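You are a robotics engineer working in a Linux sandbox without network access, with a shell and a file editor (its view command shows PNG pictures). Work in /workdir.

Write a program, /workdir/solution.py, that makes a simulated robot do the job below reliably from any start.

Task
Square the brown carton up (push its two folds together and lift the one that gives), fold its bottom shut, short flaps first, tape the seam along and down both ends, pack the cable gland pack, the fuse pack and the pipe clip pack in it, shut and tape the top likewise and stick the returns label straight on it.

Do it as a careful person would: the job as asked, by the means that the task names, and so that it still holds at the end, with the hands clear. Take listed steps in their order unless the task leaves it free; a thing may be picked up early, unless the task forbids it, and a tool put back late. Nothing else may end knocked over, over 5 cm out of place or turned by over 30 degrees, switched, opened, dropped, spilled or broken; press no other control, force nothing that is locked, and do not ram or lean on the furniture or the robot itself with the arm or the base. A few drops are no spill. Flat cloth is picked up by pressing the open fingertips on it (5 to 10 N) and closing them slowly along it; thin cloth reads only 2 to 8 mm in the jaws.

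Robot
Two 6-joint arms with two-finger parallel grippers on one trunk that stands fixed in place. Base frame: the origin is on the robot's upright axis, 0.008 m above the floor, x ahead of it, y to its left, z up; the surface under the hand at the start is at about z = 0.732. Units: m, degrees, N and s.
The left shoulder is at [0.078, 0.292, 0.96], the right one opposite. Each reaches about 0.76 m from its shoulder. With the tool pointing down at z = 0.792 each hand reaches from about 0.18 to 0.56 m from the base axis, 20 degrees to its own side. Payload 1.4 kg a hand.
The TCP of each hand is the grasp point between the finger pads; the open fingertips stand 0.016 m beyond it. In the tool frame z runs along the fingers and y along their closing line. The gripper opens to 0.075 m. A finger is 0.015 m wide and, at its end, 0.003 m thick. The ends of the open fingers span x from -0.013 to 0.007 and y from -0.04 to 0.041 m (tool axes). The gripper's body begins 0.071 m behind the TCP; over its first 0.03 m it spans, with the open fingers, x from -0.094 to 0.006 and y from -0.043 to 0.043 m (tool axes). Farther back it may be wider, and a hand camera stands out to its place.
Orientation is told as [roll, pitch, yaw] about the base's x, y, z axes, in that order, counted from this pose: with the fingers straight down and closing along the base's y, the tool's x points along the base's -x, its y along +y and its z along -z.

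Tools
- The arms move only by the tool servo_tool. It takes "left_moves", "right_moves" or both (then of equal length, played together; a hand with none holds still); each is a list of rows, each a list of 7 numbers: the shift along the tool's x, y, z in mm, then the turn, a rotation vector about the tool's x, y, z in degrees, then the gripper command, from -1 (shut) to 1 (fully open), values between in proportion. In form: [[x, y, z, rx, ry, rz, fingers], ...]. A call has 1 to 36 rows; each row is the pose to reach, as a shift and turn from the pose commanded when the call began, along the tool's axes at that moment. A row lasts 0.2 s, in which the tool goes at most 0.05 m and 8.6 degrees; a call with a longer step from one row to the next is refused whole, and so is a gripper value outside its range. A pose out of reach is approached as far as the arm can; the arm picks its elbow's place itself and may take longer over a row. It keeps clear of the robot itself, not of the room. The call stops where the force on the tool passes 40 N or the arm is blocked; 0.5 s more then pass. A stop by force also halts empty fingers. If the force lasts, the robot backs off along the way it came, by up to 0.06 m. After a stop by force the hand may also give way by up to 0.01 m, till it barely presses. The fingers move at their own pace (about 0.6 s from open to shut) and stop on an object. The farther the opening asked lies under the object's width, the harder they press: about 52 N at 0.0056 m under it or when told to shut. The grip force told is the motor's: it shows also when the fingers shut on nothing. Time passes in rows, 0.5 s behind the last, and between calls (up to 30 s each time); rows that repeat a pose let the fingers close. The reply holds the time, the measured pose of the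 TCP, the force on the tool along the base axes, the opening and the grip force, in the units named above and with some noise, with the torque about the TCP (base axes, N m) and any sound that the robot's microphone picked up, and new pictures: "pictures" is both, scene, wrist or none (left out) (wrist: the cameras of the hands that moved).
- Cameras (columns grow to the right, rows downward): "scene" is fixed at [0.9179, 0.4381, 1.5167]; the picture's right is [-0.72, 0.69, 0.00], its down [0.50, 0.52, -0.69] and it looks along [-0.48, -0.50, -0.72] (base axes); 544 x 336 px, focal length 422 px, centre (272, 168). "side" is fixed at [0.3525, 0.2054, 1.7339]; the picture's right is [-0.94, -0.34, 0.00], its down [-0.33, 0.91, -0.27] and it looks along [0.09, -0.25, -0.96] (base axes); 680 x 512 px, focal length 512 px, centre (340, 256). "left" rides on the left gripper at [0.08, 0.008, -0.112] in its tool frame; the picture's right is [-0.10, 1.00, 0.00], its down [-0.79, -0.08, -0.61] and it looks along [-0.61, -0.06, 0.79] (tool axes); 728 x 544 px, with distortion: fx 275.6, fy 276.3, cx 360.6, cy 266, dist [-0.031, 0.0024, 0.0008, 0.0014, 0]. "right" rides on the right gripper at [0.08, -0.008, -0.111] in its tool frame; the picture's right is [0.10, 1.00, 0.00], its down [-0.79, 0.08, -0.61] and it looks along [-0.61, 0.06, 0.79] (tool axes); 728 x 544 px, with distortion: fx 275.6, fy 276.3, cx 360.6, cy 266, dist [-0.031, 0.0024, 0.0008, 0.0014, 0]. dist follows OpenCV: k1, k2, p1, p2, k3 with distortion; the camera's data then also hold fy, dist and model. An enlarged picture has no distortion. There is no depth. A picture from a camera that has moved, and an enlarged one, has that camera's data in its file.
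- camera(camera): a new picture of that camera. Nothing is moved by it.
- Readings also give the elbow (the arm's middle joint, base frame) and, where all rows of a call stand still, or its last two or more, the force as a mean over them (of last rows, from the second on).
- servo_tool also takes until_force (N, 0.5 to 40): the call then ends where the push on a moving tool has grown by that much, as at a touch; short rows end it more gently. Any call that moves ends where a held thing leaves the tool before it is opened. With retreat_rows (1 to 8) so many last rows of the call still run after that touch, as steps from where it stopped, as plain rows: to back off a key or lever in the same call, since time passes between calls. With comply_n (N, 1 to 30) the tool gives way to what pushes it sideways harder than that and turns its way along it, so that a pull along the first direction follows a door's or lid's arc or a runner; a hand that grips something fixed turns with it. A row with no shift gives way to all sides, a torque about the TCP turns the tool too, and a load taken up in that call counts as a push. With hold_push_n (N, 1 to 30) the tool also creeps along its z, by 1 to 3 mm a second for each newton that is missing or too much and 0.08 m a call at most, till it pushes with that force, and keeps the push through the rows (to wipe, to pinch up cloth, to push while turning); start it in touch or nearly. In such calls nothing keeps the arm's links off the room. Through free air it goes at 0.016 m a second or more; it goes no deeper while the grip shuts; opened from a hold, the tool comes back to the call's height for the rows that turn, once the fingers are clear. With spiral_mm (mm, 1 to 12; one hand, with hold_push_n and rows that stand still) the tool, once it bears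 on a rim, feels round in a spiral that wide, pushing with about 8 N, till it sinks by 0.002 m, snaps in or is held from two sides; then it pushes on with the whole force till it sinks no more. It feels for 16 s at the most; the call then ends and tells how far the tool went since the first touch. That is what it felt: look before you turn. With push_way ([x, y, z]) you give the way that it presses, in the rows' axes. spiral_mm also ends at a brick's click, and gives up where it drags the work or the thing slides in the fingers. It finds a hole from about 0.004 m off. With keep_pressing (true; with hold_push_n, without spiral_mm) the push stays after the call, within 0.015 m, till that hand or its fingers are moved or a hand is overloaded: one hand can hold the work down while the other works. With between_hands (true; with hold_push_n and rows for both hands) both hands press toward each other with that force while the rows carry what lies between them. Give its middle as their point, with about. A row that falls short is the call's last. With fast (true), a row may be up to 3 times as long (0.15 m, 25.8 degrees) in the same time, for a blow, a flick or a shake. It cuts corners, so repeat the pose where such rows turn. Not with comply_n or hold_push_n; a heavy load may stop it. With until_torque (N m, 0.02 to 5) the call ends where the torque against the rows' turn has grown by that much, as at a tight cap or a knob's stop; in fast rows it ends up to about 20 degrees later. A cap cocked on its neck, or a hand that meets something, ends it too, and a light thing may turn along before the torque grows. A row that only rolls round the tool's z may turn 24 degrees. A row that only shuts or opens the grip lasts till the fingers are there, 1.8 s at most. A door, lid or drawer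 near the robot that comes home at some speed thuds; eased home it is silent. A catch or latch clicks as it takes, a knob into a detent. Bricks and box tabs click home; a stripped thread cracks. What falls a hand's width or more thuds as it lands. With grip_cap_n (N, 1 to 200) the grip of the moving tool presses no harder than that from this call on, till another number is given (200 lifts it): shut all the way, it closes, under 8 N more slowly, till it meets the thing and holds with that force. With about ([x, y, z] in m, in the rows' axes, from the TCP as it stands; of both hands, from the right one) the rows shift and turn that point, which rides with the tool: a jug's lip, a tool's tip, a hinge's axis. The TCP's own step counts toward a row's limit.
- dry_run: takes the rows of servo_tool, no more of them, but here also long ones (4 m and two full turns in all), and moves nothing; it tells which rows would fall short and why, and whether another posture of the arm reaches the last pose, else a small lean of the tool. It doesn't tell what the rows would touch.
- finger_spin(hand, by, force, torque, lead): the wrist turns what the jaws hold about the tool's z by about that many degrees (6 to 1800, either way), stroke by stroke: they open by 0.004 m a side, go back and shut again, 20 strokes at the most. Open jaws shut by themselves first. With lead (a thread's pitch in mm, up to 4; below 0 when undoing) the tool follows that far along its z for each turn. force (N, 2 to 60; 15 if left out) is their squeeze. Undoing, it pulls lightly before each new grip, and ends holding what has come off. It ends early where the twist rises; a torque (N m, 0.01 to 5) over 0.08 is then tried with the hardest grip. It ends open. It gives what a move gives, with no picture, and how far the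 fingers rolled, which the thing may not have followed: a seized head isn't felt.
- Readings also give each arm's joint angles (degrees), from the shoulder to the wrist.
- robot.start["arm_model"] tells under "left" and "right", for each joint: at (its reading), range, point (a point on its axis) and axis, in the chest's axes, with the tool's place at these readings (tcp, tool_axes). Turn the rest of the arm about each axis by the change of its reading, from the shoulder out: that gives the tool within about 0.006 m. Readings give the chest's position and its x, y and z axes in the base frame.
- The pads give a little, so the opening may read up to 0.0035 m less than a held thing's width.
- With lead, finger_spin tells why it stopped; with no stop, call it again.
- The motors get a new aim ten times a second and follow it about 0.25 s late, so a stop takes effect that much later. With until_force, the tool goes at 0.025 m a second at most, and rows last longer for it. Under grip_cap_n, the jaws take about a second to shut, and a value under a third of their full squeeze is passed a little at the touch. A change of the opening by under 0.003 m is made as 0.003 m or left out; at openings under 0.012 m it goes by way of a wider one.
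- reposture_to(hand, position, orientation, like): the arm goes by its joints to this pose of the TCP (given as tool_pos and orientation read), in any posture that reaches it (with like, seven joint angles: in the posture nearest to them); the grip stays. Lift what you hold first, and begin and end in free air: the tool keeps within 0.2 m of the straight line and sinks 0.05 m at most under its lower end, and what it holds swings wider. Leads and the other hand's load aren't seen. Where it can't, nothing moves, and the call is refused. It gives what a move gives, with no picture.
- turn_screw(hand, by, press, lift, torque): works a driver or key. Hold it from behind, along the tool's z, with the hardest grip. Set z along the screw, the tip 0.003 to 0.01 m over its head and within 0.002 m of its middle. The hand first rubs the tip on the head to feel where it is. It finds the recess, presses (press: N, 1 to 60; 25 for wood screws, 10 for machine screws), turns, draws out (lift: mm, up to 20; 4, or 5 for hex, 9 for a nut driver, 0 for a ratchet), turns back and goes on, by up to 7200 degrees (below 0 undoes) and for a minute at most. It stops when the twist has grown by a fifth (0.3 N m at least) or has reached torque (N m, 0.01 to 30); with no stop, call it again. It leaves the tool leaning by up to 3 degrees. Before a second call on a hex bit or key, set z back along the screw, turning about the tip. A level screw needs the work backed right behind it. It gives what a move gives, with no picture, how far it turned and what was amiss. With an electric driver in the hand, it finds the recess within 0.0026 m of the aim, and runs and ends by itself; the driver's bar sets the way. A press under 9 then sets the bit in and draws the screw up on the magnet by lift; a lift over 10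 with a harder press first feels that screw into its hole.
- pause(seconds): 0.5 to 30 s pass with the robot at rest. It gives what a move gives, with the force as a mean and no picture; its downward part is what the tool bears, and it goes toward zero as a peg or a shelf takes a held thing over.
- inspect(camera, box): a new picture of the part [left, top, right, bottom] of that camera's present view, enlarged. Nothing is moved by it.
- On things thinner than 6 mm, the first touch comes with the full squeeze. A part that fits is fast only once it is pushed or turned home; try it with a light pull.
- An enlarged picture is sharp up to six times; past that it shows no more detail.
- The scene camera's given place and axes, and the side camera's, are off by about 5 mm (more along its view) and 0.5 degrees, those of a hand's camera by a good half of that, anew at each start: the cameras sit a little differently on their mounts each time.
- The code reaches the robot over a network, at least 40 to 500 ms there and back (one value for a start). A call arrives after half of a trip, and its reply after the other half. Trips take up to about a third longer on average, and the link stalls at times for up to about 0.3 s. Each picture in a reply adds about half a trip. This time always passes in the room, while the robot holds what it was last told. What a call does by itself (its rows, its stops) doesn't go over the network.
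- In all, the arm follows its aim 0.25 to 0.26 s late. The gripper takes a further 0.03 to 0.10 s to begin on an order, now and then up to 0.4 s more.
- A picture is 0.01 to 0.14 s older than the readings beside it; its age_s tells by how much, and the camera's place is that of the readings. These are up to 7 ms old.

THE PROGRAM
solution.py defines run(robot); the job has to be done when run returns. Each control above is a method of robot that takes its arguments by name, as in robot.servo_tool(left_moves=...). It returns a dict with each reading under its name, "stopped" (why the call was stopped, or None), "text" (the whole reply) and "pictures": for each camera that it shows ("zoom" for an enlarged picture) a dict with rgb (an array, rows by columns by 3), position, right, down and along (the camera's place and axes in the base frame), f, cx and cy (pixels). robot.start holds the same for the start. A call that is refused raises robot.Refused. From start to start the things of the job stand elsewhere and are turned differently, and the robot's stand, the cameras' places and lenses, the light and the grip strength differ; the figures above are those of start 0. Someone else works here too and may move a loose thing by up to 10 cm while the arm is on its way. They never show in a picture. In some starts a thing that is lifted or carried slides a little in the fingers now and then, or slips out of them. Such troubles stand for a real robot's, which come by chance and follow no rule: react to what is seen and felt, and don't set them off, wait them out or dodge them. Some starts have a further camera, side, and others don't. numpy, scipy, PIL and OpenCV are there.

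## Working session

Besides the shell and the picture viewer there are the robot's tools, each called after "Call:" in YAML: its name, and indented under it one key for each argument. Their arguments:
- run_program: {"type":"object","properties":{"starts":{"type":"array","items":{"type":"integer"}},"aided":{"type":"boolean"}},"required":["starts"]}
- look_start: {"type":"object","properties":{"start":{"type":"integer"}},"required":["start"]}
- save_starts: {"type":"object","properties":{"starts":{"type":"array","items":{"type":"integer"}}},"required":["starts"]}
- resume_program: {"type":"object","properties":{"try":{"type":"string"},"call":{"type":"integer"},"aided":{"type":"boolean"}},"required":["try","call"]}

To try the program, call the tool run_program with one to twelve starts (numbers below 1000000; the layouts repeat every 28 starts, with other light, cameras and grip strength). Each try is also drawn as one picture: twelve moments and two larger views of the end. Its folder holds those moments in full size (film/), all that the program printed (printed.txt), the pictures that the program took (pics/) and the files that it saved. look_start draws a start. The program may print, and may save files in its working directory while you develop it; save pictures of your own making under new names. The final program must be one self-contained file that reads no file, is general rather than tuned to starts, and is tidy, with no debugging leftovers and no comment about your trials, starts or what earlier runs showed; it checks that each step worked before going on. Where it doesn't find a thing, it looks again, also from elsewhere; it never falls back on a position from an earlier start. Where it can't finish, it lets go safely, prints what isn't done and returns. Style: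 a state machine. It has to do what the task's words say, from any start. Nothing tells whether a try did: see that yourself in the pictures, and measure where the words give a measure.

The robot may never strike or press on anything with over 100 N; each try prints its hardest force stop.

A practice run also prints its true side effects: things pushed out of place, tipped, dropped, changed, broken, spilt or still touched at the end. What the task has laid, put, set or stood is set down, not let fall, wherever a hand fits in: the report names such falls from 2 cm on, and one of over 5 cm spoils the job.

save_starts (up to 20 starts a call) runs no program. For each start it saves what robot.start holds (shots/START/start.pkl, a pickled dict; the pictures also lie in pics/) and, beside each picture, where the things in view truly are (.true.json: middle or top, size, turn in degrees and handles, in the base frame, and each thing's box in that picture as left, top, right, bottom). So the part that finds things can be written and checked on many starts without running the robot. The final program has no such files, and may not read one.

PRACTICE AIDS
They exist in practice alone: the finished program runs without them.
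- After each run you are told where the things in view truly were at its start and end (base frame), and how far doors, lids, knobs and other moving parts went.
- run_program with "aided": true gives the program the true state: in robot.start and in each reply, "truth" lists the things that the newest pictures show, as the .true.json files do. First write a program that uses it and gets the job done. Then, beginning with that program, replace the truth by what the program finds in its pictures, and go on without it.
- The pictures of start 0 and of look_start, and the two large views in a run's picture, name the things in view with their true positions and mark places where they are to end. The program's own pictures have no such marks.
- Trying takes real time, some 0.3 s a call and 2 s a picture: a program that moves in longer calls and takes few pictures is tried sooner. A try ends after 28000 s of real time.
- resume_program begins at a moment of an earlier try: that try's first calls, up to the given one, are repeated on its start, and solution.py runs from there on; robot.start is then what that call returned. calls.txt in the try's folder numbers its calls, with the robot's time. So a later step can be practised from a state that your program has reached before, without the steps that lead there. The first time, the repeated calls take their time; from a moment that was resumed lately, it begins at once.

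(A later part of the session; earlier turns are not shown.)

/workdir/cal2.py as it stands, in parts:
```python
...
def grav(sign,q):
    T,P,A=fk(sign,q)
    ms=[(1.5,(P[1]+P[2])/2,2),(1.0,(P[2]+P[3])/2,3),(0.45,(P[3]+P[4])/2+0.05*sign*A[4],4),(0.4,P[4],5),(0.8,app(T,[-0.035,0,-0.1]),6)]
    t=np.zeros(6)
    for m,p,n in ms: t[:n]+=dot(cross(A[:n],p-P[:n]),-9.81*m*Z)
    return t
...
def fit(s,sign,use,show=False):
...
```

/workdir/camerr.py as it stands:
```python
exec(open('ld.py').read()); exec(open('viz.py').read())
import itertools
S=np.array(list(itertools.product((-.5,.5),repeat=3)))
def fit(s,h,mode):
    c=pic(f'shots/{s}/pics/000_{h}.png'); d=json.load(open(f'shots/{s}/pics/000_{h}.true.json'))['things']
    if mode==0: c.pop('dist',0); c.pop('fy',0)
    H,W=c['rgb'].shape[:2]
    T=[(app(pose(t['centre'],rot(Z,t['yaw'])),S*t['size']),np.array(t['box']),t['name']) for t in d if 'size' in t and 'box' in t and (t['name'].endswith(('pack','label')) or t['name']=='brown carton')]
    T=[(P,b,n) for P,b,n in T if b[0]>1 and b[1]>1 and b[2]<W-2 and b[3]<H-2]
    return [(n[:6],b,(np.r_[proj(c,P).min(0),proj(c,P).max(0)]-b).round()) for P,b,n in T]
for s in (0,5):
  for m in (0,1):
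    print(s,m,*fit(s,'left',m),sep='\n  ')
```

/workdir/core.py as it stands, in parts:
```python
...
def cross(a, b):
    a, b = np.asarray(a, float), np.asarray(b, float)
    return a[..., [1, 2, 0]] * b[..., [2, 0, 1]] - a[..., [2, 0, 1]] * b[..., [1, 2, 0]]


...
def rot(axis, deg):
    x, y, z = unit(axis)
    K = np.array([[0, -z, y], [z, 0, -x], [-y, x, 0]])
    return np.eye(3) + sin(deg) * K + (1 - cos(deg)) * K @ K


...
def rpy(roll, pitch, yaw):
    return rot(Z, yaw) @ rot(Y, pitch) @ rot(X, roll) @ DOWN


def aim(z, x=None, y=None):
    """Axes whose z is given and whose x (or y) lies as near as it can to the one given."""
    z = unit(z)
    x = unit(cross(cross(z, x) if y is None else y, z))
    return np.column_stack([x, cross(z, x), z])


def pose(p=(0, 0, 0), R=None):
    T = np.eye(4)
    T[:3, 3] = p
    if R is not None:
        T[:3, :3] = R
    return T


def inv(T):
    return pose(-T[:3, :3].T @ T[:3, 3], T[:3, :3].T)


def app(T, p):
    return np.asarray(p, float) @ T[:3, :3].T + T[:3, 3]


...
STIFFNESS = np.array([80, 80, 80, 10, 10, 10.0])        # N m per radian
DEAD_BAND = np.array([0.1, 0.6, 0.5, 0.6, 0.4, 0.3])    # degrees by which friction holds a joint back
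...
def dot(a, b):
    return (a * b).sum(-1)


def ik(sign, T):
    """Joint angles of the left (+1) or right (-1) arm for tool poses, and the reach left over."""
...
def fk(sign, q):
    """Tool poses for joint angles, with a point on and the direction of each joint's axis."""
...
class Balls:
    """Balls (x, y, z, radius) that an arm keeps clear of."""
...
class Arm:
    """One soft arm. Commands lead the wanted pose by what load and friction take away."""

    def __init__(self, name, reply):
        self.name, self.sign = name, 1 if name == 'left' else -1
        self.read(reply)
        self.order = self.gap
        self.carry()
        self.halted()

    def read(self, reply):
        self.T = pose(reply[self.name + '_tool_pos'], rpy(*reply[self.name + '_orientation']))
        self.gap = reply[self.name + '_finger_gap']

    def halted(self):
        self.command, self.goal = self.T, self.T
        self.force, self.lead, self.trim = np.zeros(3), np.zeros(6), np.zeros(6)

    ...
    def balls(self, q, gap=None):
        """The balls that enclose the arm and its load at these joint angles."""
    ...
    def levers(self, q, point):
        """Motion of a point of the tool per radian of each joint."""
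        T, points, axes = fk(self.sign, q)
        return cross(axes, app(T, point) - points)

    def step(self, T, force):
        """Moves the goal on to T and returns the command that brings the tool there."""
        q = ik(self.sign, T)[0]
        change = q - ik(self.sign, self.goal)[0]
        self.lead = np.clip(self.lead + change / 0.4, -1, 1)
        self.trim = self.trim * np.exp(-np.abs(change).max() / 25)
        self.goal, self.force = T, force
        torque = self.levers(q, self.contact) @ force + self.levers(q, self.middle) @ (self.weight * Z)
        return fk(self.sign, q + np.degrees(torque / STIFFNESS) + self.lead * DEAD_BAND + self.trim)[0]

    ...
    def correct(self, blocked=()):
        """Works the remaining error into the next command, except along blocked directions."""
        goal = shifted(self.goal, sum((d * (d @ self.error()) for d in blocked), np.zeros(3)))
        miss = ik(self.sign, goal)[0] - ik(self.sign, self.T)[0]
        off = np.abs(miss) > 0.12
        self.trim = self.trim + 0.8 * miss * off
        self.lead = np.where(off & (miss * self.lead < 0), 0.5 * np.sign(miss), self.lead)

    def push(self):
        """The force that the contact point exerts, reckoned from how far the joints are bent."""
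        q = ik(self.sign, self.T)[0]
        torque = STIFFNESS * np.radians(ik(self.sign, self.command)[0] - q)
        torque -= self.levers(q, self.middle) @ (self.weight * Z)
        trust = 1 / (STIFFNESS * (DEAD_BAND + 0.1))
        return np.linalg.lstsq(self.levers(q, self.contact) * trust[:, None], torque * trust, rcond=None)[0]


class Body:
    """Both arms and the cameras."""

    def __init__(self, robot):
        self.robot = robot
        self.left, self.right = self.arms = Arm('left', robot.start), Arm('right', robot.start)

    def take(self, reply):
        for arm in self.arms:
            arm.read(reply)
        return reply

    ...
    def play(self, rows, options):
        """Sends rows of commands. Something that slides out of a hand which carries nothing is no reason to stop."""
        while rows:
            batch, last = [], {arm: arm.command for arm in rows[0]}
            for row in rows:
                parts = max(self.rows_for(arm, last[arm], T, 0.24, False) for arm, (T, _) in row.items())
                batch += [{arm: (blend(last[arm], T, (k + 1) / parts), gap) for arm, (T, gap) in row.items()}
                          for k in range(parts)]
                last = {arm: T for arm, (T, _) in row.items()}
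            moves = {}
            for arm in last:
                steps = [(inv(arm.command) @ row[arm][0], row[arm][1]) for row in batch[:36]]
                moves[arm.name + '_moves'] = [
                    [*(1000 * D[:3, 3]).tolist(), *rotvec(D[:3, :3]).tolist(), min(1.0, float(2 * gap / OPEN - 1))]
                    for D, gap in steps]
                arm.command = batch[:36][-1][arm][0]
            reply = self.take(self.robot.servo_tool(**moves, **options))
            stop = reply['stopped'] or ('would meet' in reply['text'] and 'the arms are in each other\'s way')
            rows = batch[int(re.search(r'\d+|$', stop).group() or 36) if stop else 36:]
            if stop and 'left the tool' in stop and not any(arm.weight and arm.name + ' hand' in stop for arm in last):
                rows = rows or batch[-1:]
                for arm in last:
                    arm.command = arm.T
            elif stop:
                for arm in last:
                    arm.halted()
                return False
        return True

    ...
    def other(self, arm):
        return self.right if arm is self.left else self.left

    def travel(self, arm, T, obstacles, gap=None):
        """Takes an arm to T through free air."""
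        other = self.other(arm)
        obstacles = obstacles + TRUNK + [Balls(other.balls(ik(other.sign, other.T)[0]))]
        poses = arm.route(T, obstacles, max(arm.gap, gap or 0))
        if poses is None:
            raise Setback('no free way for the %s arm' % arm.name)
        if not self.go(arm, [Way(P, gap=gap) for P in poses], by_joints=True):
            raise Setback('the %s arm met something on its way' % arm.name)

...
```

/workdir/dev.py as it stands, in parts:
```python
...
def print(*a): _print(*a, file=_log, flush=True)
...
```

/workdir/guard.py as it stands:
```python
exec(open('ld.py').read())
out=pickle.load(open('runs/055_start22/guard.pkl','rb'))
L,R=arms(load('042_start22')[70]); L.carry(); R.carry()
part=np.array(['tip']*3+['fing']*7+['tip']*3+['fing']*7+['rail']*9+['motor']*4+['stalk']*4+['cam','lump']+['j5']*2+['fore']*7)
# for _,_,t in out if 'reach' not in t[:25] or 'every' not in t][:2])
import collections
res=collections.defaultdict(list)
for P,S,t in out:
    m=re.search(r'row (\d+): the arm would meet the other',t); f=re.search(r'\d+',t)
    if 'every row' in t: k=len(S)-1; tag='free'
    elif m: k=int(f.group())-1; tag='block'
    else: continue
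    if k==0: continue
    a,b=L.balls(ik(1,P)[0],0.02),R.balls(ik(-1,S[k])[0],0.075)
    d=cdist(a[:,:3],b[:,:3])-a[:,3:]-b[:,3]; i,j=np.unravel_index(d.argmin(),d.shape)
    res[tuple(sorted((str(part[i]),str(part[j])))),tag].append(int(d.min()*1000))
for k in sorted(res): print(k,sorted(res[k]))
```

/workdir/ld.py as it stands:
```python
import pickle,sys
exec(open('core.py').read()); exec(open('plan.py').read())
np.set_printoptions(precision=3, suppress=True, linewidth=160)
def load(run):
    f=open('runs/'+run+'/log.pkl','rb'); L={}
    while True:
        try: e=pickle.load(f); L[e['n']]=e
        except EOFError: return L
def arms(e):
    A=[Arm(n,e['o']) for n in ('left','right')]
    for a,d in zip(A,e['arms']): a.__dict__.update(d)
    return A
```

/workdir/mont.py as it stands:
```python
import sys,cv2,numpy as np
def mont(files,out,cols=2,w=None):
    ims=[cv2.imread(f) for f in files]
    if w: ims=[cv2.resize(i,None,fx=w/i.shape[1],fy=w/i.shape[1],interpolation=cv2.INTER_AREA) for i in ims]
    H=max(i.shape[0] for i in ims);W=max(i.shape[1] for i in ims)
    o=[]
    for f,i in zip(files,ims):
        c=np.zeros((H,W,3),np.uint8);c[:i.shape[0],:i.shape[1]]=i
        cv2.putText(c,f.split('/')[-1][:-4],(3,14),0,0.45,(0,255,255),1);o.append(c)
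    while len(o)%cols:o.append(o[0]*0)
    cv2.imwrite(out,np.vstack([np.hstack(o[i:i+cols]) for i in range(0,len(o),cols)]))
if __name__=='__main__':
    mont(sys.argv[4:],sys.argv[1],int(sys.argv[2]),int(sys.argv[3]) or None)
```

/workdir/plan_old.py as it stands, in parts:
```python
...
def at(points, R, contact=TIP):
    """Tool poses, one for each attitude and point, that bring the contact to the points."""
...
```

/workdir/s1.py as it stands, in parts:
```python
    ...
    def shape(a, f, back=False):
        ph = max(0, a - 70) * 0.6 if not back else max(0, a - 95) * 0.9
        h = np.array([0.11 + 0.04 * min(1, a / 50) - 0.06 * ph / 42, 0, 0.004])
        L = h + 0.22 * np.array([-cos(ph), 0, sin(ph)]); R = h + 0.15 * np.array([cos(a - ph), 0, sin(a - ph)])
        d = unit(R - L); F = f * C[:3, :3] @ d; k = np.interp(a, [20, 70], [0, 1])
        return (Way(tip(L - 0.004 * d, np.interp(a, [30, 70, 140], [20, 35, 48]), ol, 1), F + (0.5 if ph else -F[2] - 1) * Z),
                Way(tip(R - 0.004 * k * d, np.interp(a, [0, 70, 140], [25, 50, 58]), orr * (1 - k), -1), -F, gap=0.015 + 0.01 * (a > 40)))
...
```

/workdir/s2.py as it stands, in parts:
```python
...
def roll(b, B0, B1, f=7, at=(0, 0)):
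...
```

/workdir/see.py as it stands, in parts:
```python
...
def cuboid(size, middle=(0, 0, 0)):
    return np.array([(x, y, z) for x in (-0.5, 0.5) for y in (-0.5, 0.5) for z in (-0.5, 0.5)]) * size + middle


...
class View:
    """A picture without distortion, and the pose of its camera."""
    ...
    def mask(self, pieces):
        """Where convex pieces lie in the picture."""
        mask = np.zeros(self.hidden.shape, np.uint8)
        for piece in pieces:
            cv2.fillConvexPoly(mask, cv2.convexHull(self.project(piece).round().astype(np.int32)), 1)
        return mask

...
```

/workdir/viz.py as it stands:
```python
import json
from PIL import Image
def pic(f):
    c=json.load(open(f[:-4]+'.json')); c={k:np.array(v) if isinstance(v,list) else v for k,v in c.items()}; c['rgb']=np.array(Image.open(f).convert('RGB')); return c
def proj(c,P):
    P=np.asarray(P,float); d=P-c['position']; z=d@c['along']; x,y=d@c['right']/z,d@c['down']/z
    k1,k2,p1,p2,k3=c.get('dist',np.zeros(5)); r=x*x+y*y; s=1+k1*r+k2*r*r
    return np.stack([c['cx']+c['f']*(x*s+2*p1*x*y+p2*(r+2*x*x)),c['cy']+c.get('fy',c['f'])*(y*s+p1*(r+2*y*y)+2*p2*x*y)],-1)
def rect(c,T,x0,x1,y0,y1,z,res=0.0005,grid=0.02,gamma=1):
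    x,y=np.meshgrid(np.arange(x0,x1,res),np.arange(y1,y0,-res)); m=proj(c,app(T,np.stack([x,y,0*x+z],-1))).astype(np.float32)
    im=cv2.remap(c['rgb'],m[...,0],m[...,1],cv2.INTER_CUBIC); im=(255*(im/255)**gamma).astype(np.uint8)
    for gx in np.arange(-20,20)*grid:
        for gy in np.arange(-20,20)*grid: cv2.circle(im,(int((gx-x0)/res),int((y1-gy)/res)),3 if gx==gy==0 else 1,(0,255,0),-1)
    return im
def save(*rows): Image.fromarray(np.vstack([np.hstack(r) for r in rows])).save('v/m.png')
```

```bash
cd /workdir && cat > t.py <<'EOF'
exec(open('cal2.py').read().split("if __name__")[0])
for use in (['off','mount','flex','back'],):
    for s in out:
        for g in (1,-1): fit(s,g,use,True)
print(grav(1,np.array([0,40,90,20,60,30.])))
EOF
python3 t.py
```

```text
1 1 ('off', [-0.71, -0.75, 1.4, -1.5, -1.89, 3.17]) ('mount', [1.3, -2.87, -0.54, -0.37, -0.01, -0.22]) ('flex', [0.0, -0.01, 0.1, -0.04, 0.71, -1.51]) ('back', [-0.23, -0.04, -0.07, 0.11, -0.09, -0.27])
1 -1 ('off', [0.74, 0.57, -0.7, -0.14, 1.54, -2.53]) ('mount', [3.27, -0.47, -3.8, -0.36, -0.09, -0.28]) ('flex', [0.0, 0.03, 0.04, 0.21, -1.12, -0.16]) ('back', [-0.19, -0.01, -0.16, -0.21, 0.04, 0.08])
7 1 ('off', [-0.32, -0.05, -1.21, 3.06, 1.61, -1.37]) ('mount', [1.95, -3.99, 7.66, 0.38, -0.05, -0.03]) ('flex', [-0.0, 0.03, 0.01, 1.32, 1.03, -1.32]) ('back', [-0.23, -0.0, 0.28, 0.4, -0.05, -0.06])
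7 -1 ('off', [-0.25, 0.05, 1.06, -0.9, 0.06, 0.84]) ('mount', [0.05, -0.13, -5.35, -0.61, -0.04, 0.0]) ('flex', [0.0, 0.04, -0.18, 0.41, -1.14, -0.66]) ('back', [-0.06, -0.01, -0.11, -0.08, -0.08, 0.06])
13 1 ('off', [-0.29, -1.19, 0.37, 0.15, -0.4, -1.12]) ('mount', [-2.73, -3.74, 3.08, 0.46, -0.0, 0.12]) ('flex', [-0.0, 0.05, 0.02, 0.82, 1.62, -0.27]) ('back', [-0.18, -0.04, -0.02, 0.06, 0.05, -0.01])
13 -1 ('off', [1.09, -1.48, 1.55, -3.18, 2.23, 1.19]) ('mount', [-0.06, 0.65, -1.01, 0.14, 0.07, 0.11]) ('flex', [0.0, 0.12, -0.02, 0.45, 0.37, 0.45]) ('back', [-0.27, -0.12, -0.36, -0.25, -0.12, 0.01])
22 1 ('off', [-0.97, -0.83, 0.19, 0.7, -0.73, 2.49]) ('mount', [0.45, -3.23, 1.92, 0.07, 0.06, -0.09]) ('flex', [-0.0, 0.07, 0.04, 0.46, 0.28, -0.99]) ('back', [-0.06, -0.09, 0.07, 0.05, 0.01, 0.0])
22 -1 ('off', [-0.94, 1.28, 0.06, 1.64, 0.19, 0.13]) ('mount', [3.97, -3.27, 0.62, 0.22, 0.11, -0.02]) ('flex', [0.0, -0.01, -0.23, 0.66, -0.53, 0.59]) ('back', [-0.14, -0.19, 0.04, 0.19, 0.07, -0.03])
[ 0.    11.303  5.643  0.872  0.252 -0.045]
```

```bash
cd /workdir
python3 mont.py v/m.png 3 520 shots/{1,8,16}/pics/000_left.png shots/{1,8,16}/pics/000_right.png $(ls runs/063_start7/pics/*left.png | sed -n '3p;6p;9p') $(ls runs/063_start13/pics/*right.png | sed -n '3p;6p;9p'); ls -l --time-style=full-iso runs/063_start*/log.txt runs/063_start1/pics | head -20
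```

```text
-rw-r--r-- 1 agent agent  991 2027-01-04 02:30:24.007906015 +0000 runs/063_start1/log.txt
-rw-r--r-- 1 agent agent  990 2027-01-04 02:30:09.123905387 +0000 runs/063_start13/log.txt
-rw-r--r-- 1 agent agent  989 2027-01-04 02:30:17.983905761 +0000 runs/063_start22/log.txt
-rw-r--r-- 1 agent agent  991 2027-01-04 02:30:30.911906306 +0000 runs/063_start7/log.txt

runs/063_start1/pics:
total 16124
-rw-r--r-- 1 agent agent    275 1970-01-01 00:00:00.000000000 +0000 000_left.json
-rw-r--r-- 1 agent agent 546674 1970-01-01 00:00:00.000000000 +0000 000_left.png
-rw-r--r-- 1 agent agent    274 1970-01-01 00:00:00.000000000 +0000 000_right.json
-rw-r--r-- 1 agent agent 538348 1970-01-01 00:00:00.000000000 +0000 000_right.png
-rw-r--r-- 1 agent agent    197 1970-01-01 00:00:00.000000000 +0000 000_scene.json
-rw-r--r-- 1 agent agent 272167 1970-01-01 00:00:00.000000000 +0000 000_scene.png
-rw-r--r-- 1 agent agent    199 1970-01-01 00:00:00.000000000 +0000 000_side.json
-rw-r--r-- 1 agent agent 505821 1970-01-01 00:00:00.000000000 +0000 000_side.png
-rw-r--r-- 1 agent agent    197 1970-01-01 00:00:00.000000000 +0000 003_scene.json
-rw-r--r-- 1 agent agent 272884 1970-01-01 00:00:00.000000000 +0000 003_scene.png
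-rw-r--r-- 1 agent agent    198 1970-01-01 00:00:00.000000000 +0000 004_zoom.json
-rw-r--r-- 1 agent agent 278479 1970-01-01 00:00:00.000000000 +0000 004_zoom.png
-rw-r--r-- 1 agent agent    199 1970-01-01 00:00:00.000000000 +0000 005_side.json
```

View /workdir/v/m.png

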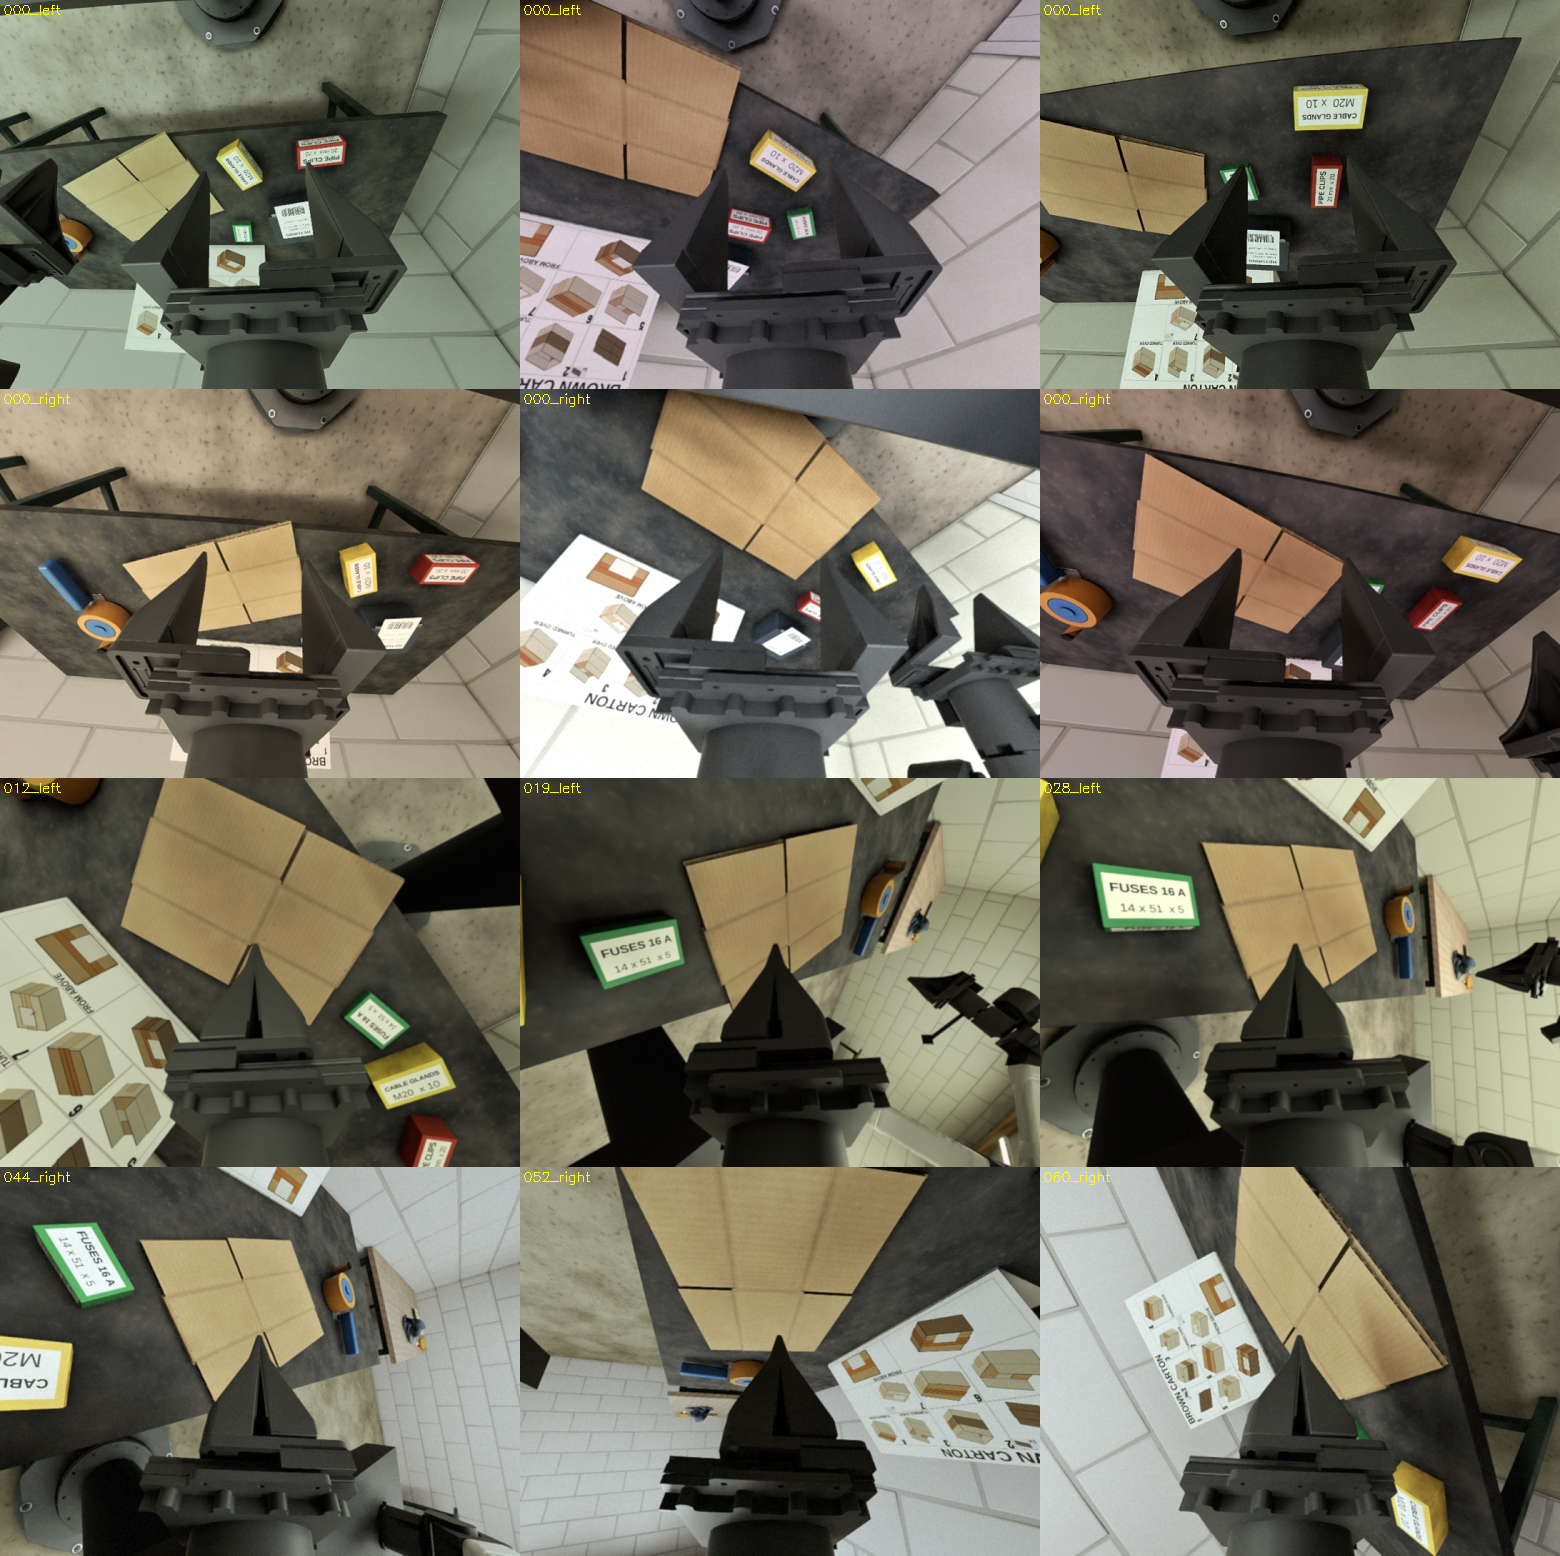

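```bash
cd /workdir && cat > t.py <<'EOF'
exec(open('ld.py').read()); exec(open('viz.py').read())
import glob,collections
S=collections.defaultdict(set); P=[]
for s in range(32):
    T={t['name']:t for f in glob.glob(f'shots/{s}/pics/*.true.json') for t in json.load(open(f))['things']}
    d=pickle.load(open(f'shots/{s}/start.pkl','rb')); P.append([*d['left_tool_pos'],*d['right_tool_pos'],*d['pictures']['scene']['position'],len(d['pictures'])])
    for n,t in T.items():
        if 'size' in t: S[n].add(tuple(t['size']))
        if n.endswith('left wall'): S[n].add(t['now'])
for n in S: print(n,S[n])
P=np.array(P); print(P.min(0)); print(P.max(0))
EOF
python3 t.py; ls runs/060_start22/pics/*.png runs/046_start22/pics/*.png | tr '\n' ' '; python3 mont.py v/m.png 3 520 $(ls runs/060_start22/pics/*.png | grep -v /000_ | head -3)
```

```text
brown carton {(0.22, 0.101, 0.004)}
cable gland pack {(0.1, 0.054, 0.04)}
brown carton inside {(0.208, 0.138)}
fuse pack {(0.078, 0.054, 0.02)}
pipe clip pack {(0.095, 0.05, 0.038)}
returns label {(0.076, 0.114, 0.0)}
brown carton left wall {2.0}
label feeder {(0.12, 0.118, 0.075)}
blue tape gun {(0.307, 0.125, 0.058)}
leaflet {(0.42, 0.193, 0.265)}
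[ 0.248  0.113  0.946  0.256 -0.244  0.946 -0.148 -1.593  1.359  4.   ]
[0.364 0.543 1.026 0.376 0.02  1.025 0.951 0.615 2.2   4.   ]
runs/046_start22/pics/134_right.png runs/046_start22/pics/147_right.png runs/046_start22/pics/152_right.png runs/060_start22/pics/223_scene.png runs/060_start22/pics/224_zoom.png runs/060_start22/pics/229_left.png runs/060_start22/pics/232_zoom.png runs/060_start22/pics/234_zoom.png runs/060_start22/pics/235_left.png runs/060_start22/pics/237_zoom.png runs/060_start22/pics/239_zoom.png runs/060_start22/pics/242_zoom.png runs/060_start22/pics/244_zoom.png runs/060_start22/pics/245_left.png 
```

View /workdir/v/m.png

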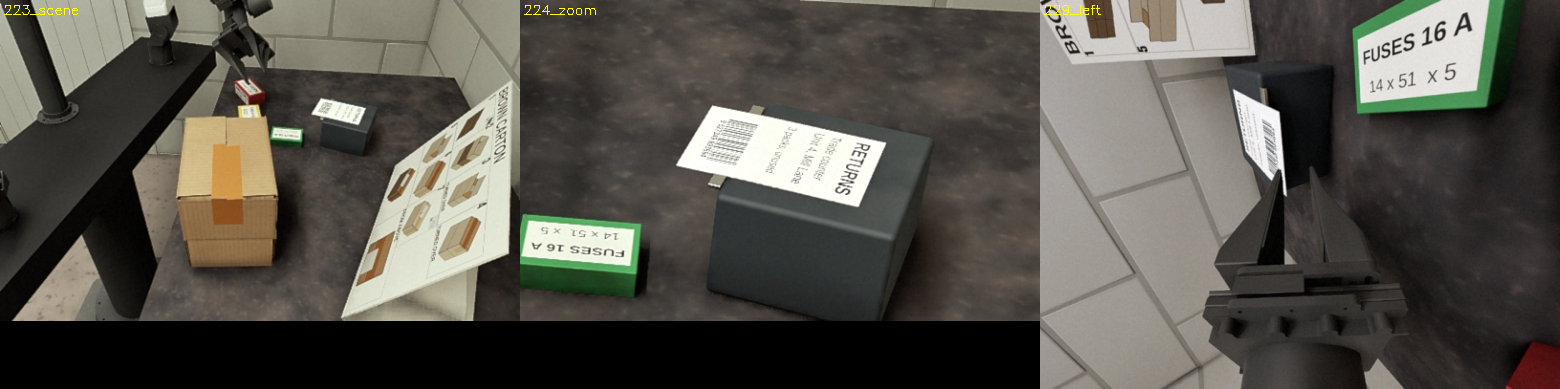

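```bash
cd /workdir && cat > t.py <<'EOF'
exec(open('ld.py').read()); exec(open('viz.py').read()); exec(open('see.py').read())
import glob,collections
St=collections.defaultdict(list)
for s in range(32):
    T={t['name']:t for f in glob.glob(f'shots/{s}/pics/*.true.json') for t in json.load(open(f))['things']}
    if 'leaflet' in T and s<9: print(s,T['leaflet'])
    d=pickle.load(open(f'shots/{s}/start.pkl','rb'))
    for cam,p in d['pictures'].items():
        v=View(cam,p); m=(v.mask([cuboid((0.5,1.0,0),(0.55,0,0.74))])>0)&(v.hidden==0)
        px=v.rgb[m]; g=px.sum(1); lo,hi=np.percentile(g,[15,50]); tab=px[(g>=lo)&(g<=hi)].mean(0)
        rgb=v.rgb*tab.mean()/tab; l=np.log(rgb+6); f=np.dstack([l[...,0]-l[...,1],l[...,1]-l[...,2],rgb.max(-1)/tab.mean(),v.rgb.max(-1)]); St['table'].append([*np.log(tab[:2]/tab[1:]),1,tab.max()])
        seen={t['name'] for t in json.load(open(f'shots/{s}/pics/000_{cam}.true.json'))['things'] if 'box' in t}
        for n,size,mid,key in (('brown carton back wall',(.06,.06,0),0,None),('cable gland pack',(.12,.12,.04),0,f[...,1]-2*f[...,0].clip(0)),('fuse pack',(.1,.1,.02),0,-f[...,0]),('pipe clip pack',(.12,.12,.04),0,f[...,0]),('returns label',(.1,.1,0),0,f[...,2]),('blue tape gun',(.2,.2,.05),0,-f[...,0]-f[...,1])):
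            if n not in seen: continue
            m=v.mask([cuboid(size,T[n]['centre'])])>0
            if m.sum()<30: continue
            if key is not None: m&=key>=np.percentile(key[m],93)
            St[n].append(np.median(f[m],0))
        if cam in('left','right'):
            m=v.mask([cuboid((.05,.3,0),(0.2,0,0))])>0
            if m.sum()>30: St['floor'].append(np.median(f[m],0))
for n,x in St.items(): print(n,len(x),*np.percentile(x,[4,15,50,85,96],axis=0).T.round(2).tolist(),sep='\n   ')
EOF
python3 t.py
```

```text
table
   128
   [-0.05, -0.0, 0.06, 0.12, 0.17]
   [-0.01, 0.03, 0.09, 0.17, 0.23]
   [1.0, 1.0, 1.0, 1.0, 1.0]
   [45.03, 51.83, 60.5, 70.94, 78.85]
brown carton back wall
   119
   [0.0, 0.08, 0.13, 0.16, 0.2]
   [0.04, 0.18, 0.24, 0.3, 0.33]
   [0.85, 2.47, 2.9, 3.33, 3.71]
   [45.55, 153.66, 176.9, 194.45, 206.02]
cable gland pack
   128
   [0.0, 0.04, 0.1, 0.16, 0.21]
   [0.38, 0.53, 0.74, 1.05, 1.39]
   [1.07, 1.44, 2.33, 3.42, 4.05]
   [66.29, 91.11, 143.11, 197.94, 221.64]
fuse pack
   121
   [-0.89, -0.78, -0.62, -0.49, -0.3]
   [0.17, 0.28, 0.37, 0.54, 0.62]
   [0.72, 1.02, 1.59, 2.49, 2.67]
   [42.05, 55.69, 89.77, 134.92, 161.44]
pipe clip pack
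   123
   [0.41, 0.73, 0.95, 1.2, 1.31]
   [-0.13, -0.04, 0.09, 0.28, 0.44]
   [0.75, 1.13, 1.5, 2.08, 2.75]
   [44.74, 64.62, 94.2, 125.23, 148.29]
returns label
   114
   [-0.12, -0.08, -0.04, -0.01, 0.01]
   [-0.16, -0.12, -0.06, -0.03, -0.01]
   [3.28, 3.73, 4.32, 5.01, 5.86]
   [173.04, 222.11, 239.44, 254.31, 254.77]
blue tape gun
   11
   [-0.67, -0.59, -0.44, -0.09, -0.02]
   [-0.62, -0.58, -0.4, -0.13, -0.04]
   [0.9, 1.01, 1.41, 3.22, 3.33]
   [51.22, 52.65, 81.2, 160.17, 169.34]
floor
   64
   [-0.07, -0.05, -0.03, -0.0, 0.04]
   [-0.07, -0.05, -0.02, 0.04, 0.1]
   [0.75, 0.89, 1.07, 1.73, 2.13]
   [43.22, 47.63, 61.09, 80.87, 109.1]
```

```bash
cd /workdir && mkdir -p old && cp *.py old/ && rm -f e[0-9]*.py k1.py k2.py kin.py base.py camerr.py fr.py g.py guard.py sheet.py summ.py plan_old.py cal1.py cal2.py s[1-6].py p2.py && python3 - <<'EOF'
s=open('core.py').read()
s=s.replace('''        self.name, self.sign = name, 1 if name == 'left' else -1
        self.read(reply)''','''        self.name, self.sign = name, 1 if name == 'left' else -1
        self.offset = np.zeros(6)
        self.read(reply)''')
s=s.replace('''    """One soft arm. Commands lead the wanted pose by what load and friction take away."""''','''    """One soft arm. Its joints lie an offset from what they read, and commands lead the wanted pose
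    by what load and friction take away."""''')
s=s.replace('''        self.T = pose(reply[self.name + '_tool_pos'], rpy(*reply[self.name + '_orientation']))
        self.gap = reply[self.name + '_finger_gap']

    def halted(self):
        self.command, self.goal = self.T, self.T
''','''        self.told = pose(reply[self.name + '_tool_pos'], rpy(*reply[self.name + '_orientation']))
        self.q = ik(self.sign, self.told)[0] + self.offset
        self.T = fk(self.sign, self.q)[0]
        self.gap = reply[self.name + '_finger_gap']

    def recalibrate(self, change):
        self.offset, self.q = self.offset + change, self.q + change
        self.T, self.goal = fk(self.sign, self.q)[0], fk(self.sign, ik(self.sign, self.goal)[0] + change)[0]

    def halted(self):
        self.command, self.goal = self.told, self.T
''')
s=s.replace("return fk(self.sign, q + np.degrees(torque / STIFFNESS) + self.lead","return fk(self.sign, q - self.offset + np.degrees(torque / STIFFNESS) + self.lead")
s=s.replace("miss = ik(self.sign, goal)[0] - ik(self.sign, self.T)[0]","miss = ik(self.sign, goal)[0] - self.q")
s=s.replace('''        q = ik(self.sign, self.T)[0]
        torque = STIFFNESS * np.radians(ik(self.sign, self.command)[0] - q)
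        torque -= self.levers(q, self.middle) @ (self.weight * Z)
        trust = 1 / (STIFFNESS * (DEAD_BAND + 0.1))
        return np.linalg.lstsq(self.levers(q, self.contact) * trust[:, None], torque * trust, rcond=None)[0]''','''        torque = STIFFNESS * np.radians(ik(self.sign, self.command)[0] + self.offset - self.q)
        torque -= self.levers(self.q, self.middle) @ (self.weight * Z)
        trust = 1 / (STIFFNESS * (DEAD_BAND + 0.1))
        return np.linalg.lstsq(self.levers(self.q, self.contact) * trust[:, None], torque * trust, rcond=None)[0]''')
s=s.replace("arm.command = arm.T\n","arm.command = arm.told\n")
s=s.replace("Balls(other.balls(ik(other.sign, other.T)[0]))","Balls(other.balls(other.q))")
s=s.replace('"""Both arms and the cameras."""','"""Both arms."""')
open('core.py','w').write(s)
EOF
cat > see.py <<'EOF'


# ---------------------------------------------------------------- pictures

TABLE_TINT = np.array([1.045, 1.0, 0.94])


def cuboid(size, middle=(0, 0, 0)):
    return np.array([(x, y, z) for x in (-0.5, 0.5) for y in (-0.5, 0.5) for z in (-0.5, 0.5)]) * size + middle


def grid(low, high, step, z):
    x, y = np.meshgrid(*(np.arange(a, b + step / 2, step) for a, b in zip(low[:2], high[:2])))
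    return np.stack([x, y, np.full(x.shape, z)], -1)


def ramp(value, low, high):
    return np.clip((value - low) / (high - low), 0, 1)


def sample(image, px, outside=0):
    px = np.asarray(px, np.float32)
    return cv2.remap(image, px[..., 0], px[..., 1], cv2.INTER_LINEAR, borderValue=outside)


class View:
    """A picture without distortion and colour cast, the pose of its camera, and which parts are hidden."""

    def __init__(self, picture, gains=None):
        self.f = np.array([picture['f'], picture.get('fy', picture['f'])])
        self.centre = np.array([picture['cx'], picture['cy']]) - 0.5
        self.T = pose(picture['position'], aim(picture['along'], x=picture['right']))
        rgb = np.asarray(picture['rgb'], np.float32)
        if picture.get('dist') is not None:
            K = np.eye(3)
            K[:2] = np.column_stack([np.diag(self.f), self.centre])
            rgb = cv2.undistort(rgb + 1, K, np.array(picture['dist'], float)) - 1
        self.hidden = cv2.dilate(np.uint8(rgb.max(-1) < 0), np.ones((5, 5)))
        if gains is None:
            table = rgb[self.mask([cuboid((0.5, 1.0, 0), (0.55, 0, 0.74))]) > self.hidden]
            table = table[table.sum(1).argsort()[len(table) // 6:len(table) // 2]]
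            gains = 60 * TABLE_TINT / table.mean(0)
        self.gains = np.float32(gains)
        self.rgb = cv2.GaussianBlur(rgb.clip(0), (0, 0), 0.7) * self.gains
        self.colours = {}

    def hide(self, balls):
        p = app(inv(self.T), balls[:, :3])
        sizes = self.f[0] * balls[:, 3] * np.linalg.norm(p, axis=1) ** 0.5 / p[:, 2].clip(0.01) ** 1.5
        for px, size, depth, radius in zip(self.project(balls[:, :3]), sizes, p[:, 2], balls[:, 3]):
            if depth > 1.5 * radius:
                cv2.circle(self.hidden, (int(px[0]), int(px[1])), int(size) + 1, 1, -1)

    def colour(self, name):
        """How much each pixel is of a colour, from 0 to 1. The white label of a pack counts with its colour."""
        if name not in self.colours:
            r, g, b = np.moveaxis(np.log(self.rgb + 6), -1, 0)
            warm, dull = r - g, g - b
            strong = ramp(np.ptp(self.rgb, axis=-1), 12, 24)
            red = ramp(warm, 0.35, 0.6) * ramp(warm - dull, 0.1, 0.3)
            yellow = ramp(dull - 2 * warm.clip(0), 0.12, 0.3) * ramp(dull, 0.25, 0.4) * ramp(warm, -0.2, -0.1)
            like = {'red': lambda: strong * red,
                    'yellow': lambda: strong * yellow,
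                    'green': lambda: strong * ramp(-warm, 0.15, 0.35) * ramp(dull, 0, 0.12),
                    'blue': lambda: strong * ramp(b - r, 0.3, 0.55) * ramp(-dull, 0.05, 0.15),
                    'brown': lambda: strong * ramp(r - b, 0.22, 0.39) * ramp(warm, 0, 0.08) * (1 - red) * (1 - yellow),
                    'orange': lambda: strong * ramp(r - b, 0.2, 1.4),
                    'white': lambda: ramp(self.rgb.min(-1), 120, 180) * (1 - ramp(np.abs(r - b), 0.15, 0.3)),
                    'light': lambda: g / 6}[name]().astype(np.float32)
            if name in ('red', 'yellow', 'green'):
                patches = cv2.morphologyEx(np.uint8(like > 0.5), cv2.MORPH_CLOSE, np.ones((5, 5)))
                filled = np.zeros_like(like)
                for patch in cv2.findContours(patches, cv2.RETR_EXTERNAL, cv2.CHAIN_APPROX_SIMPLE)[0]:
                    cv2.fillConvexPoly(filled, cv2.convexHull(patch), 1)
                like = np.maximum(like, filled * ramp(self.rgb.min(-1), 70, 100))
            self.colours[name] = like
        return self.colours[name]

    def read(self, colour, points):
        """How much of a colour shows at rows of points, and which of them are in sight."""
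        px = self.project(points)
        seen = sample(self.hidden, px, 1) == 0
        return sample(self.colour(colour), px) * seen, seen

    def project(self, points):
        p = app(inv(self.T), points)
        return (p[..., :2] / np.maximum(p[..., 2:], 0.002) * self.f + self.centre).clip(-20000, 20000)

    def rays(self, px):
        """The directions, in the camera's axes, in which it sees pixels."""
        xy = (px - self.centre) / self.f
        return np.concatenate([xy, np.ones_like(xy[..., :1])], -1)

    def mask(self, pieces):
        """Where convex pieces lie in the picture."""
        mask = np.zeros(self.hidden.shape, np.uint8)
        for piece in pieces:
            cv2.fillConvexPoly(mask, cv2.convexHull(self.project(piece).round().astype(np.int32)), 1)
        return mask

    def outline(self, pieces, step):
        """Points on the outline of convex pieces, their outward normals in the picture, and the corners
        they lie between."""
        corners = np.concatenate(pieces)
        px = self.project(corners)
        ahead = app(inv(self.T), corners)[:, 2] > 0.02
        first, found, hulls = 0, [], []
        for piece in pieces:
            hull = first + cv2.convexHull(px[first:first + len(piece)].astype(np.float32), returnPoints=False)[:, 0]
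            first += len(piece)
            hulls.append(px[hull])
            for i, j in zip(hull, np.roll(hull, -1)):
                count = round(np.linalg.norm(corners[i] - corners[j]) / step - 0.2) * int(ahead[i] and ahead[j])
                found += [(i, j, (k + 0.5) / count) for k in range(count)]
        i, j, t = np.reshape(found, (-1, 3)).T
        i, j, t = i.astype(int), j.astype(int), t[:, None]

        def outward(a, b):
            return (b - a)[:, ::-1] * [1, -1] / (np.linalg.norm(b - a, axis=1, keepdims=True) + 1e-9)

        points, normals = corners[i] * (1 - t) + corners[j] * t, outward(px[i], px[j])
        beside = self.project(points) + np.multiply.outer([0.4, 3], normals)
        free = np.ones(len(points), bool)
        for hull in hulls:
            sides = outward(hull, np.roll(hull, -1, 0))
            free &= ((beside @ sides.T - dot(hull, sides)).max(-1) > 0).all(0)
        return points[free], normals[free], np.column_stack([i, j])[free]

    def edges(self, pieces, colour, reach):
        """Looks across the outline for where the thing's colour ends. Returns the rays to these places,
        the corners they belong between, and how many places could be looked at."""
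        points, normals, ends = self.outline(pieces, 0.006)
        if not len(points):
            return np.zeros((0, 3)), ends, 0
        px = self.project(points)
        half = int(reach * self.f[0] / np.linalg.norm(points.mean(0) - self.T[:3, 3])) + 6
        lines = px[:, None] + np.arange(-half, half + 1)[:, None] * normals[:, None]
        hidden = sample(self.hidden, lines, 1) > 0
        seen = ~hidden[:, half - 3:half + 4].any(1)
        drop = cv2.filter2D(sample(self.colour(colour), lines), -1, np.array([[1, 1, 1, 0, -1, -1, -1]]) / 3)
        drop[cv2.dilate(np.uint8(hidden), np.ones((1, 7))) > 0] = 0
        best = 4 + (drop - 0.2 * np.abs(np.linspace(-1, 1, 2 * half + 1)))[:, 4:-4].argmax(1)
        rows = np.arange(len(px))
        near = best[:, None] + np.arange(-2, 3)
        change = np.abs(np.gradient(sample(self.rgb, lines), axis=1)).sum(-1)[rows[:, None], near] ** 4 + 1e-9
        offset = (change * near).sum(1) / change.sum(1) - half
        good = seen & (drop[rows, best] > 0.3)
        return self.rays(px + offset[:, None] * normals)[good], ends[good], seen.sum()


def misses(camera, corners, rays, ends):
    """How far rays from a camera pass by the edges between corners."""
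    a, b = np.moveaxis(app(inv(camera), corners)[ends], 1, 0)
    normal = cross(a, b)
    return (dot(normal, rays) / np.linalg.norm(normal, axis=1) / np.linalg.norm(rays, axis=1)
            * np.linalg.norm(a + b, axis=1) / 2)


def fit(views, shape, colour, guess, spread, reaches=(0.016, 0.008, 0.004)):
    """Adjusts the numbers that a shape depends on until its outline lies on what the views show.
    Returns them with the share of the outline that agrees."""
    x = guess = np.array(guess, float)
    for reach in reaches:
        pieces = shape(x)
        found = [view.edges(pieces, colour, reach) for view in views]

        def off(x):
            corners = np.concatenate(shape(x))
            return np.concatenate([misses(view.T, corners, *seen[:2]) for view, seen in zip(views, found)])

        x = least_squares(lambda x: np.r_[np.arcsinh(off(x) * 6 / reach), (x - guess) / spread], x,
                          x_scale=spread, max_nfev=8).x
    return x, (np.abs(off(x)) < 0.65 * reach).sum() / max(30, sum(seen[2] for seen in found))


def place(x, z):
    return pose((x[0], x[1], z), rot(Z, x[2]))


def search(views, pieces, colour, middle, radius, step, yaws):
    """Tries places round a middle. Returns how well the best of them suits the views, and its x, y and yaw."""
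    spots = grid(middle - radius, middle + radius, step, middle[2]).reshape(-1, 1, 3)
    best = (-1, 0, 0, 0)
    for yaw in yaws:
        total, count = np.zeros(len(spots)), np.zeros(len(spots))
        placed = [app(pose(middle, rot(Z, yaw)), piece) for piece in pieces]
        for view in views:
            points, normals, _ = view.outline(placed, 1.2 * step)
            if len(points):
                across = 0.75 * step * normals @ view.T[:3, :2].T
                (inner, a), (outer, b) = (view.read(colour, points + d + spots - middle) for d in (-across, across))
                total += ((inner - outer) * (a & b)).sum(1)
                count += (a & b).sum(1)
        score = total / np.maximum(count, 0.6 * count.max() + 5)
        best = max(best, (score.max(), *spots[score.argmax(), 0, :2], yaw))
    return best[0], np.array(best[1:])


def patches(views, colour, low, high, z, size, count=3):
    """The places at a height where most views show a patch of a colour and size."""
    spots = grid(np.subtract(low, size), np.add(high, size), 0.01, z)
    amount, seen = np.sum([view.read(colour, spots) for view in views], 0)
    share = amount / np.maximum(seen, 1 + len(views) / 6)
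    share = cv2.GaussianBlur(share, (0, 0), 25 * size) - cv2.GaussianBlur(share, (0, 0), 70 * size)
    share[((spots[..., :2] < low) | (spots[..., :2] > high)).any(-1)] = -1
    found, top = [], share.max()
    while len(found) < count and share.max() > max(0.01, 0.5 * top):
        found.append(spots.reshape(-1, 3)[share.argmax()])
        share[np.linalg.norm(spots - found[-1], axis=-1) < 0.8 * size] = -1
    return found


class Eyes:
    """The cameras, with what is known about their colour cast and how they sit on their mounts."""

    def __init__(self, body):
        self.body = body
        pictures = body.robot.start['pictures']
        self.fixed = {name: dict(pictures[name], rgb=np.shape(pictures[name]['rgb']))
                      for name in ('scene', 'side') if name in pictures}
        self.gains = {name: View(picture).gains for name, picture in pictures.items()}
        self.mounts = {name: pose() for name in pictures}

    def view(self, camera, box=None):
        if box is None:
            picture = self.body.take(self.body.robot.camera(camera=camera))['pictures'][camera]
        else:
            picture = self.body.take(self.body.robot.inspect(camera=camera, box=box))['pictures']['zoom']
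        view = View(picture, self.gains[camera])
        for arm in self.body.arms:
            if arm.name == camera:
                view.T = arm.T @ inv(arm.told) @ view.T
        view.T = view.T @ self.mounts[camera]
        for arm in self.body.arms:
            view.hide(arm.balls(arm.q))
        return view

    def close_up(self, camera, point, radius):
        """An enlarged view of a place from a fixed camera, or None if it lies outside its picture."""
        data = self.fixed[camera]
        way = np.subtract(point, data['position'])
        scale = data['f'] / (way @ data['along'])
        middle = np.array([data['cx'] + scale * (way @ data['right']), data['cy'] + scale * (way @ data['down'])])
        low, high = (np.clip(middle + s * scale * radius, 0, data['rgb'][1::-1]).astype(int) for s in (-1, 1))
        return self.view(camera, [*low.tolist(), *high.tolist()]) if (high - low > scale * radius).all() else None

    def close_ups(self, point, radius):
        return [view for view in (self.close_up(camera, point, radius) for camera in self.fixed) if view]
EOF
grep -l leaflet shots/*/pics/*.true.json | head -30 | tr '\n' ' '; python3 - <<'EOF'
import json,glob
n=0
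for f in sorted(glob.glob('/workdir/shots/*/pics/*.true.json')):
    for t in json.load(open(f))['things']:
        if t['name']=='leaflet' and n<3: print(f,t); n+=1
EOF
tail -5 runs/063_start1/calls.txt
```

```text
shots/19/pics/000_left.true.json shots/19/pics/000_right.true.json shots/19/pics/000_scene.true.json shots/19/pics/000_side.true.json /workdir/shots/19/pics/000_left.true.json {'name': 'leaflet', 'centre': [0.727, -0.123, 0.871], 'size': [0.42, 0.193, 0.265], 'yaw': -87.0, 'tilt': 0, 'foot_top_z': [0.738, 1.003], 'box': [-17, 341, 195, 548]}
/workdir/shots/19/pics/000_right.true.json {'name': 'leaflet', 'centre': [0.727, -0.123, 0.871], 'size': [0.42, 0.193, 0.265], 'yaw': -87.0, 'tilt': 0, 'foot_top_z': [0.738, 1.003], 'box': [190, 331, 484, 544]}
/workdir/shots/19/pics/000_scene.true.json {'name': 'leaflet', 'centre': [0.727, -0.123, 0.871], 'size': [0.42, 0.193, 0.265], 'yaw': -87.0, 'tilt': 0, 'foot_top_z': [0.738, 1.003], 'box': [168, 0, 292, 141]}
57 155.8 s camera
58 158.8 s servo_tool
59 158.8 s camera
60 161.4 s servo_tool
61 161.5 s camera
```

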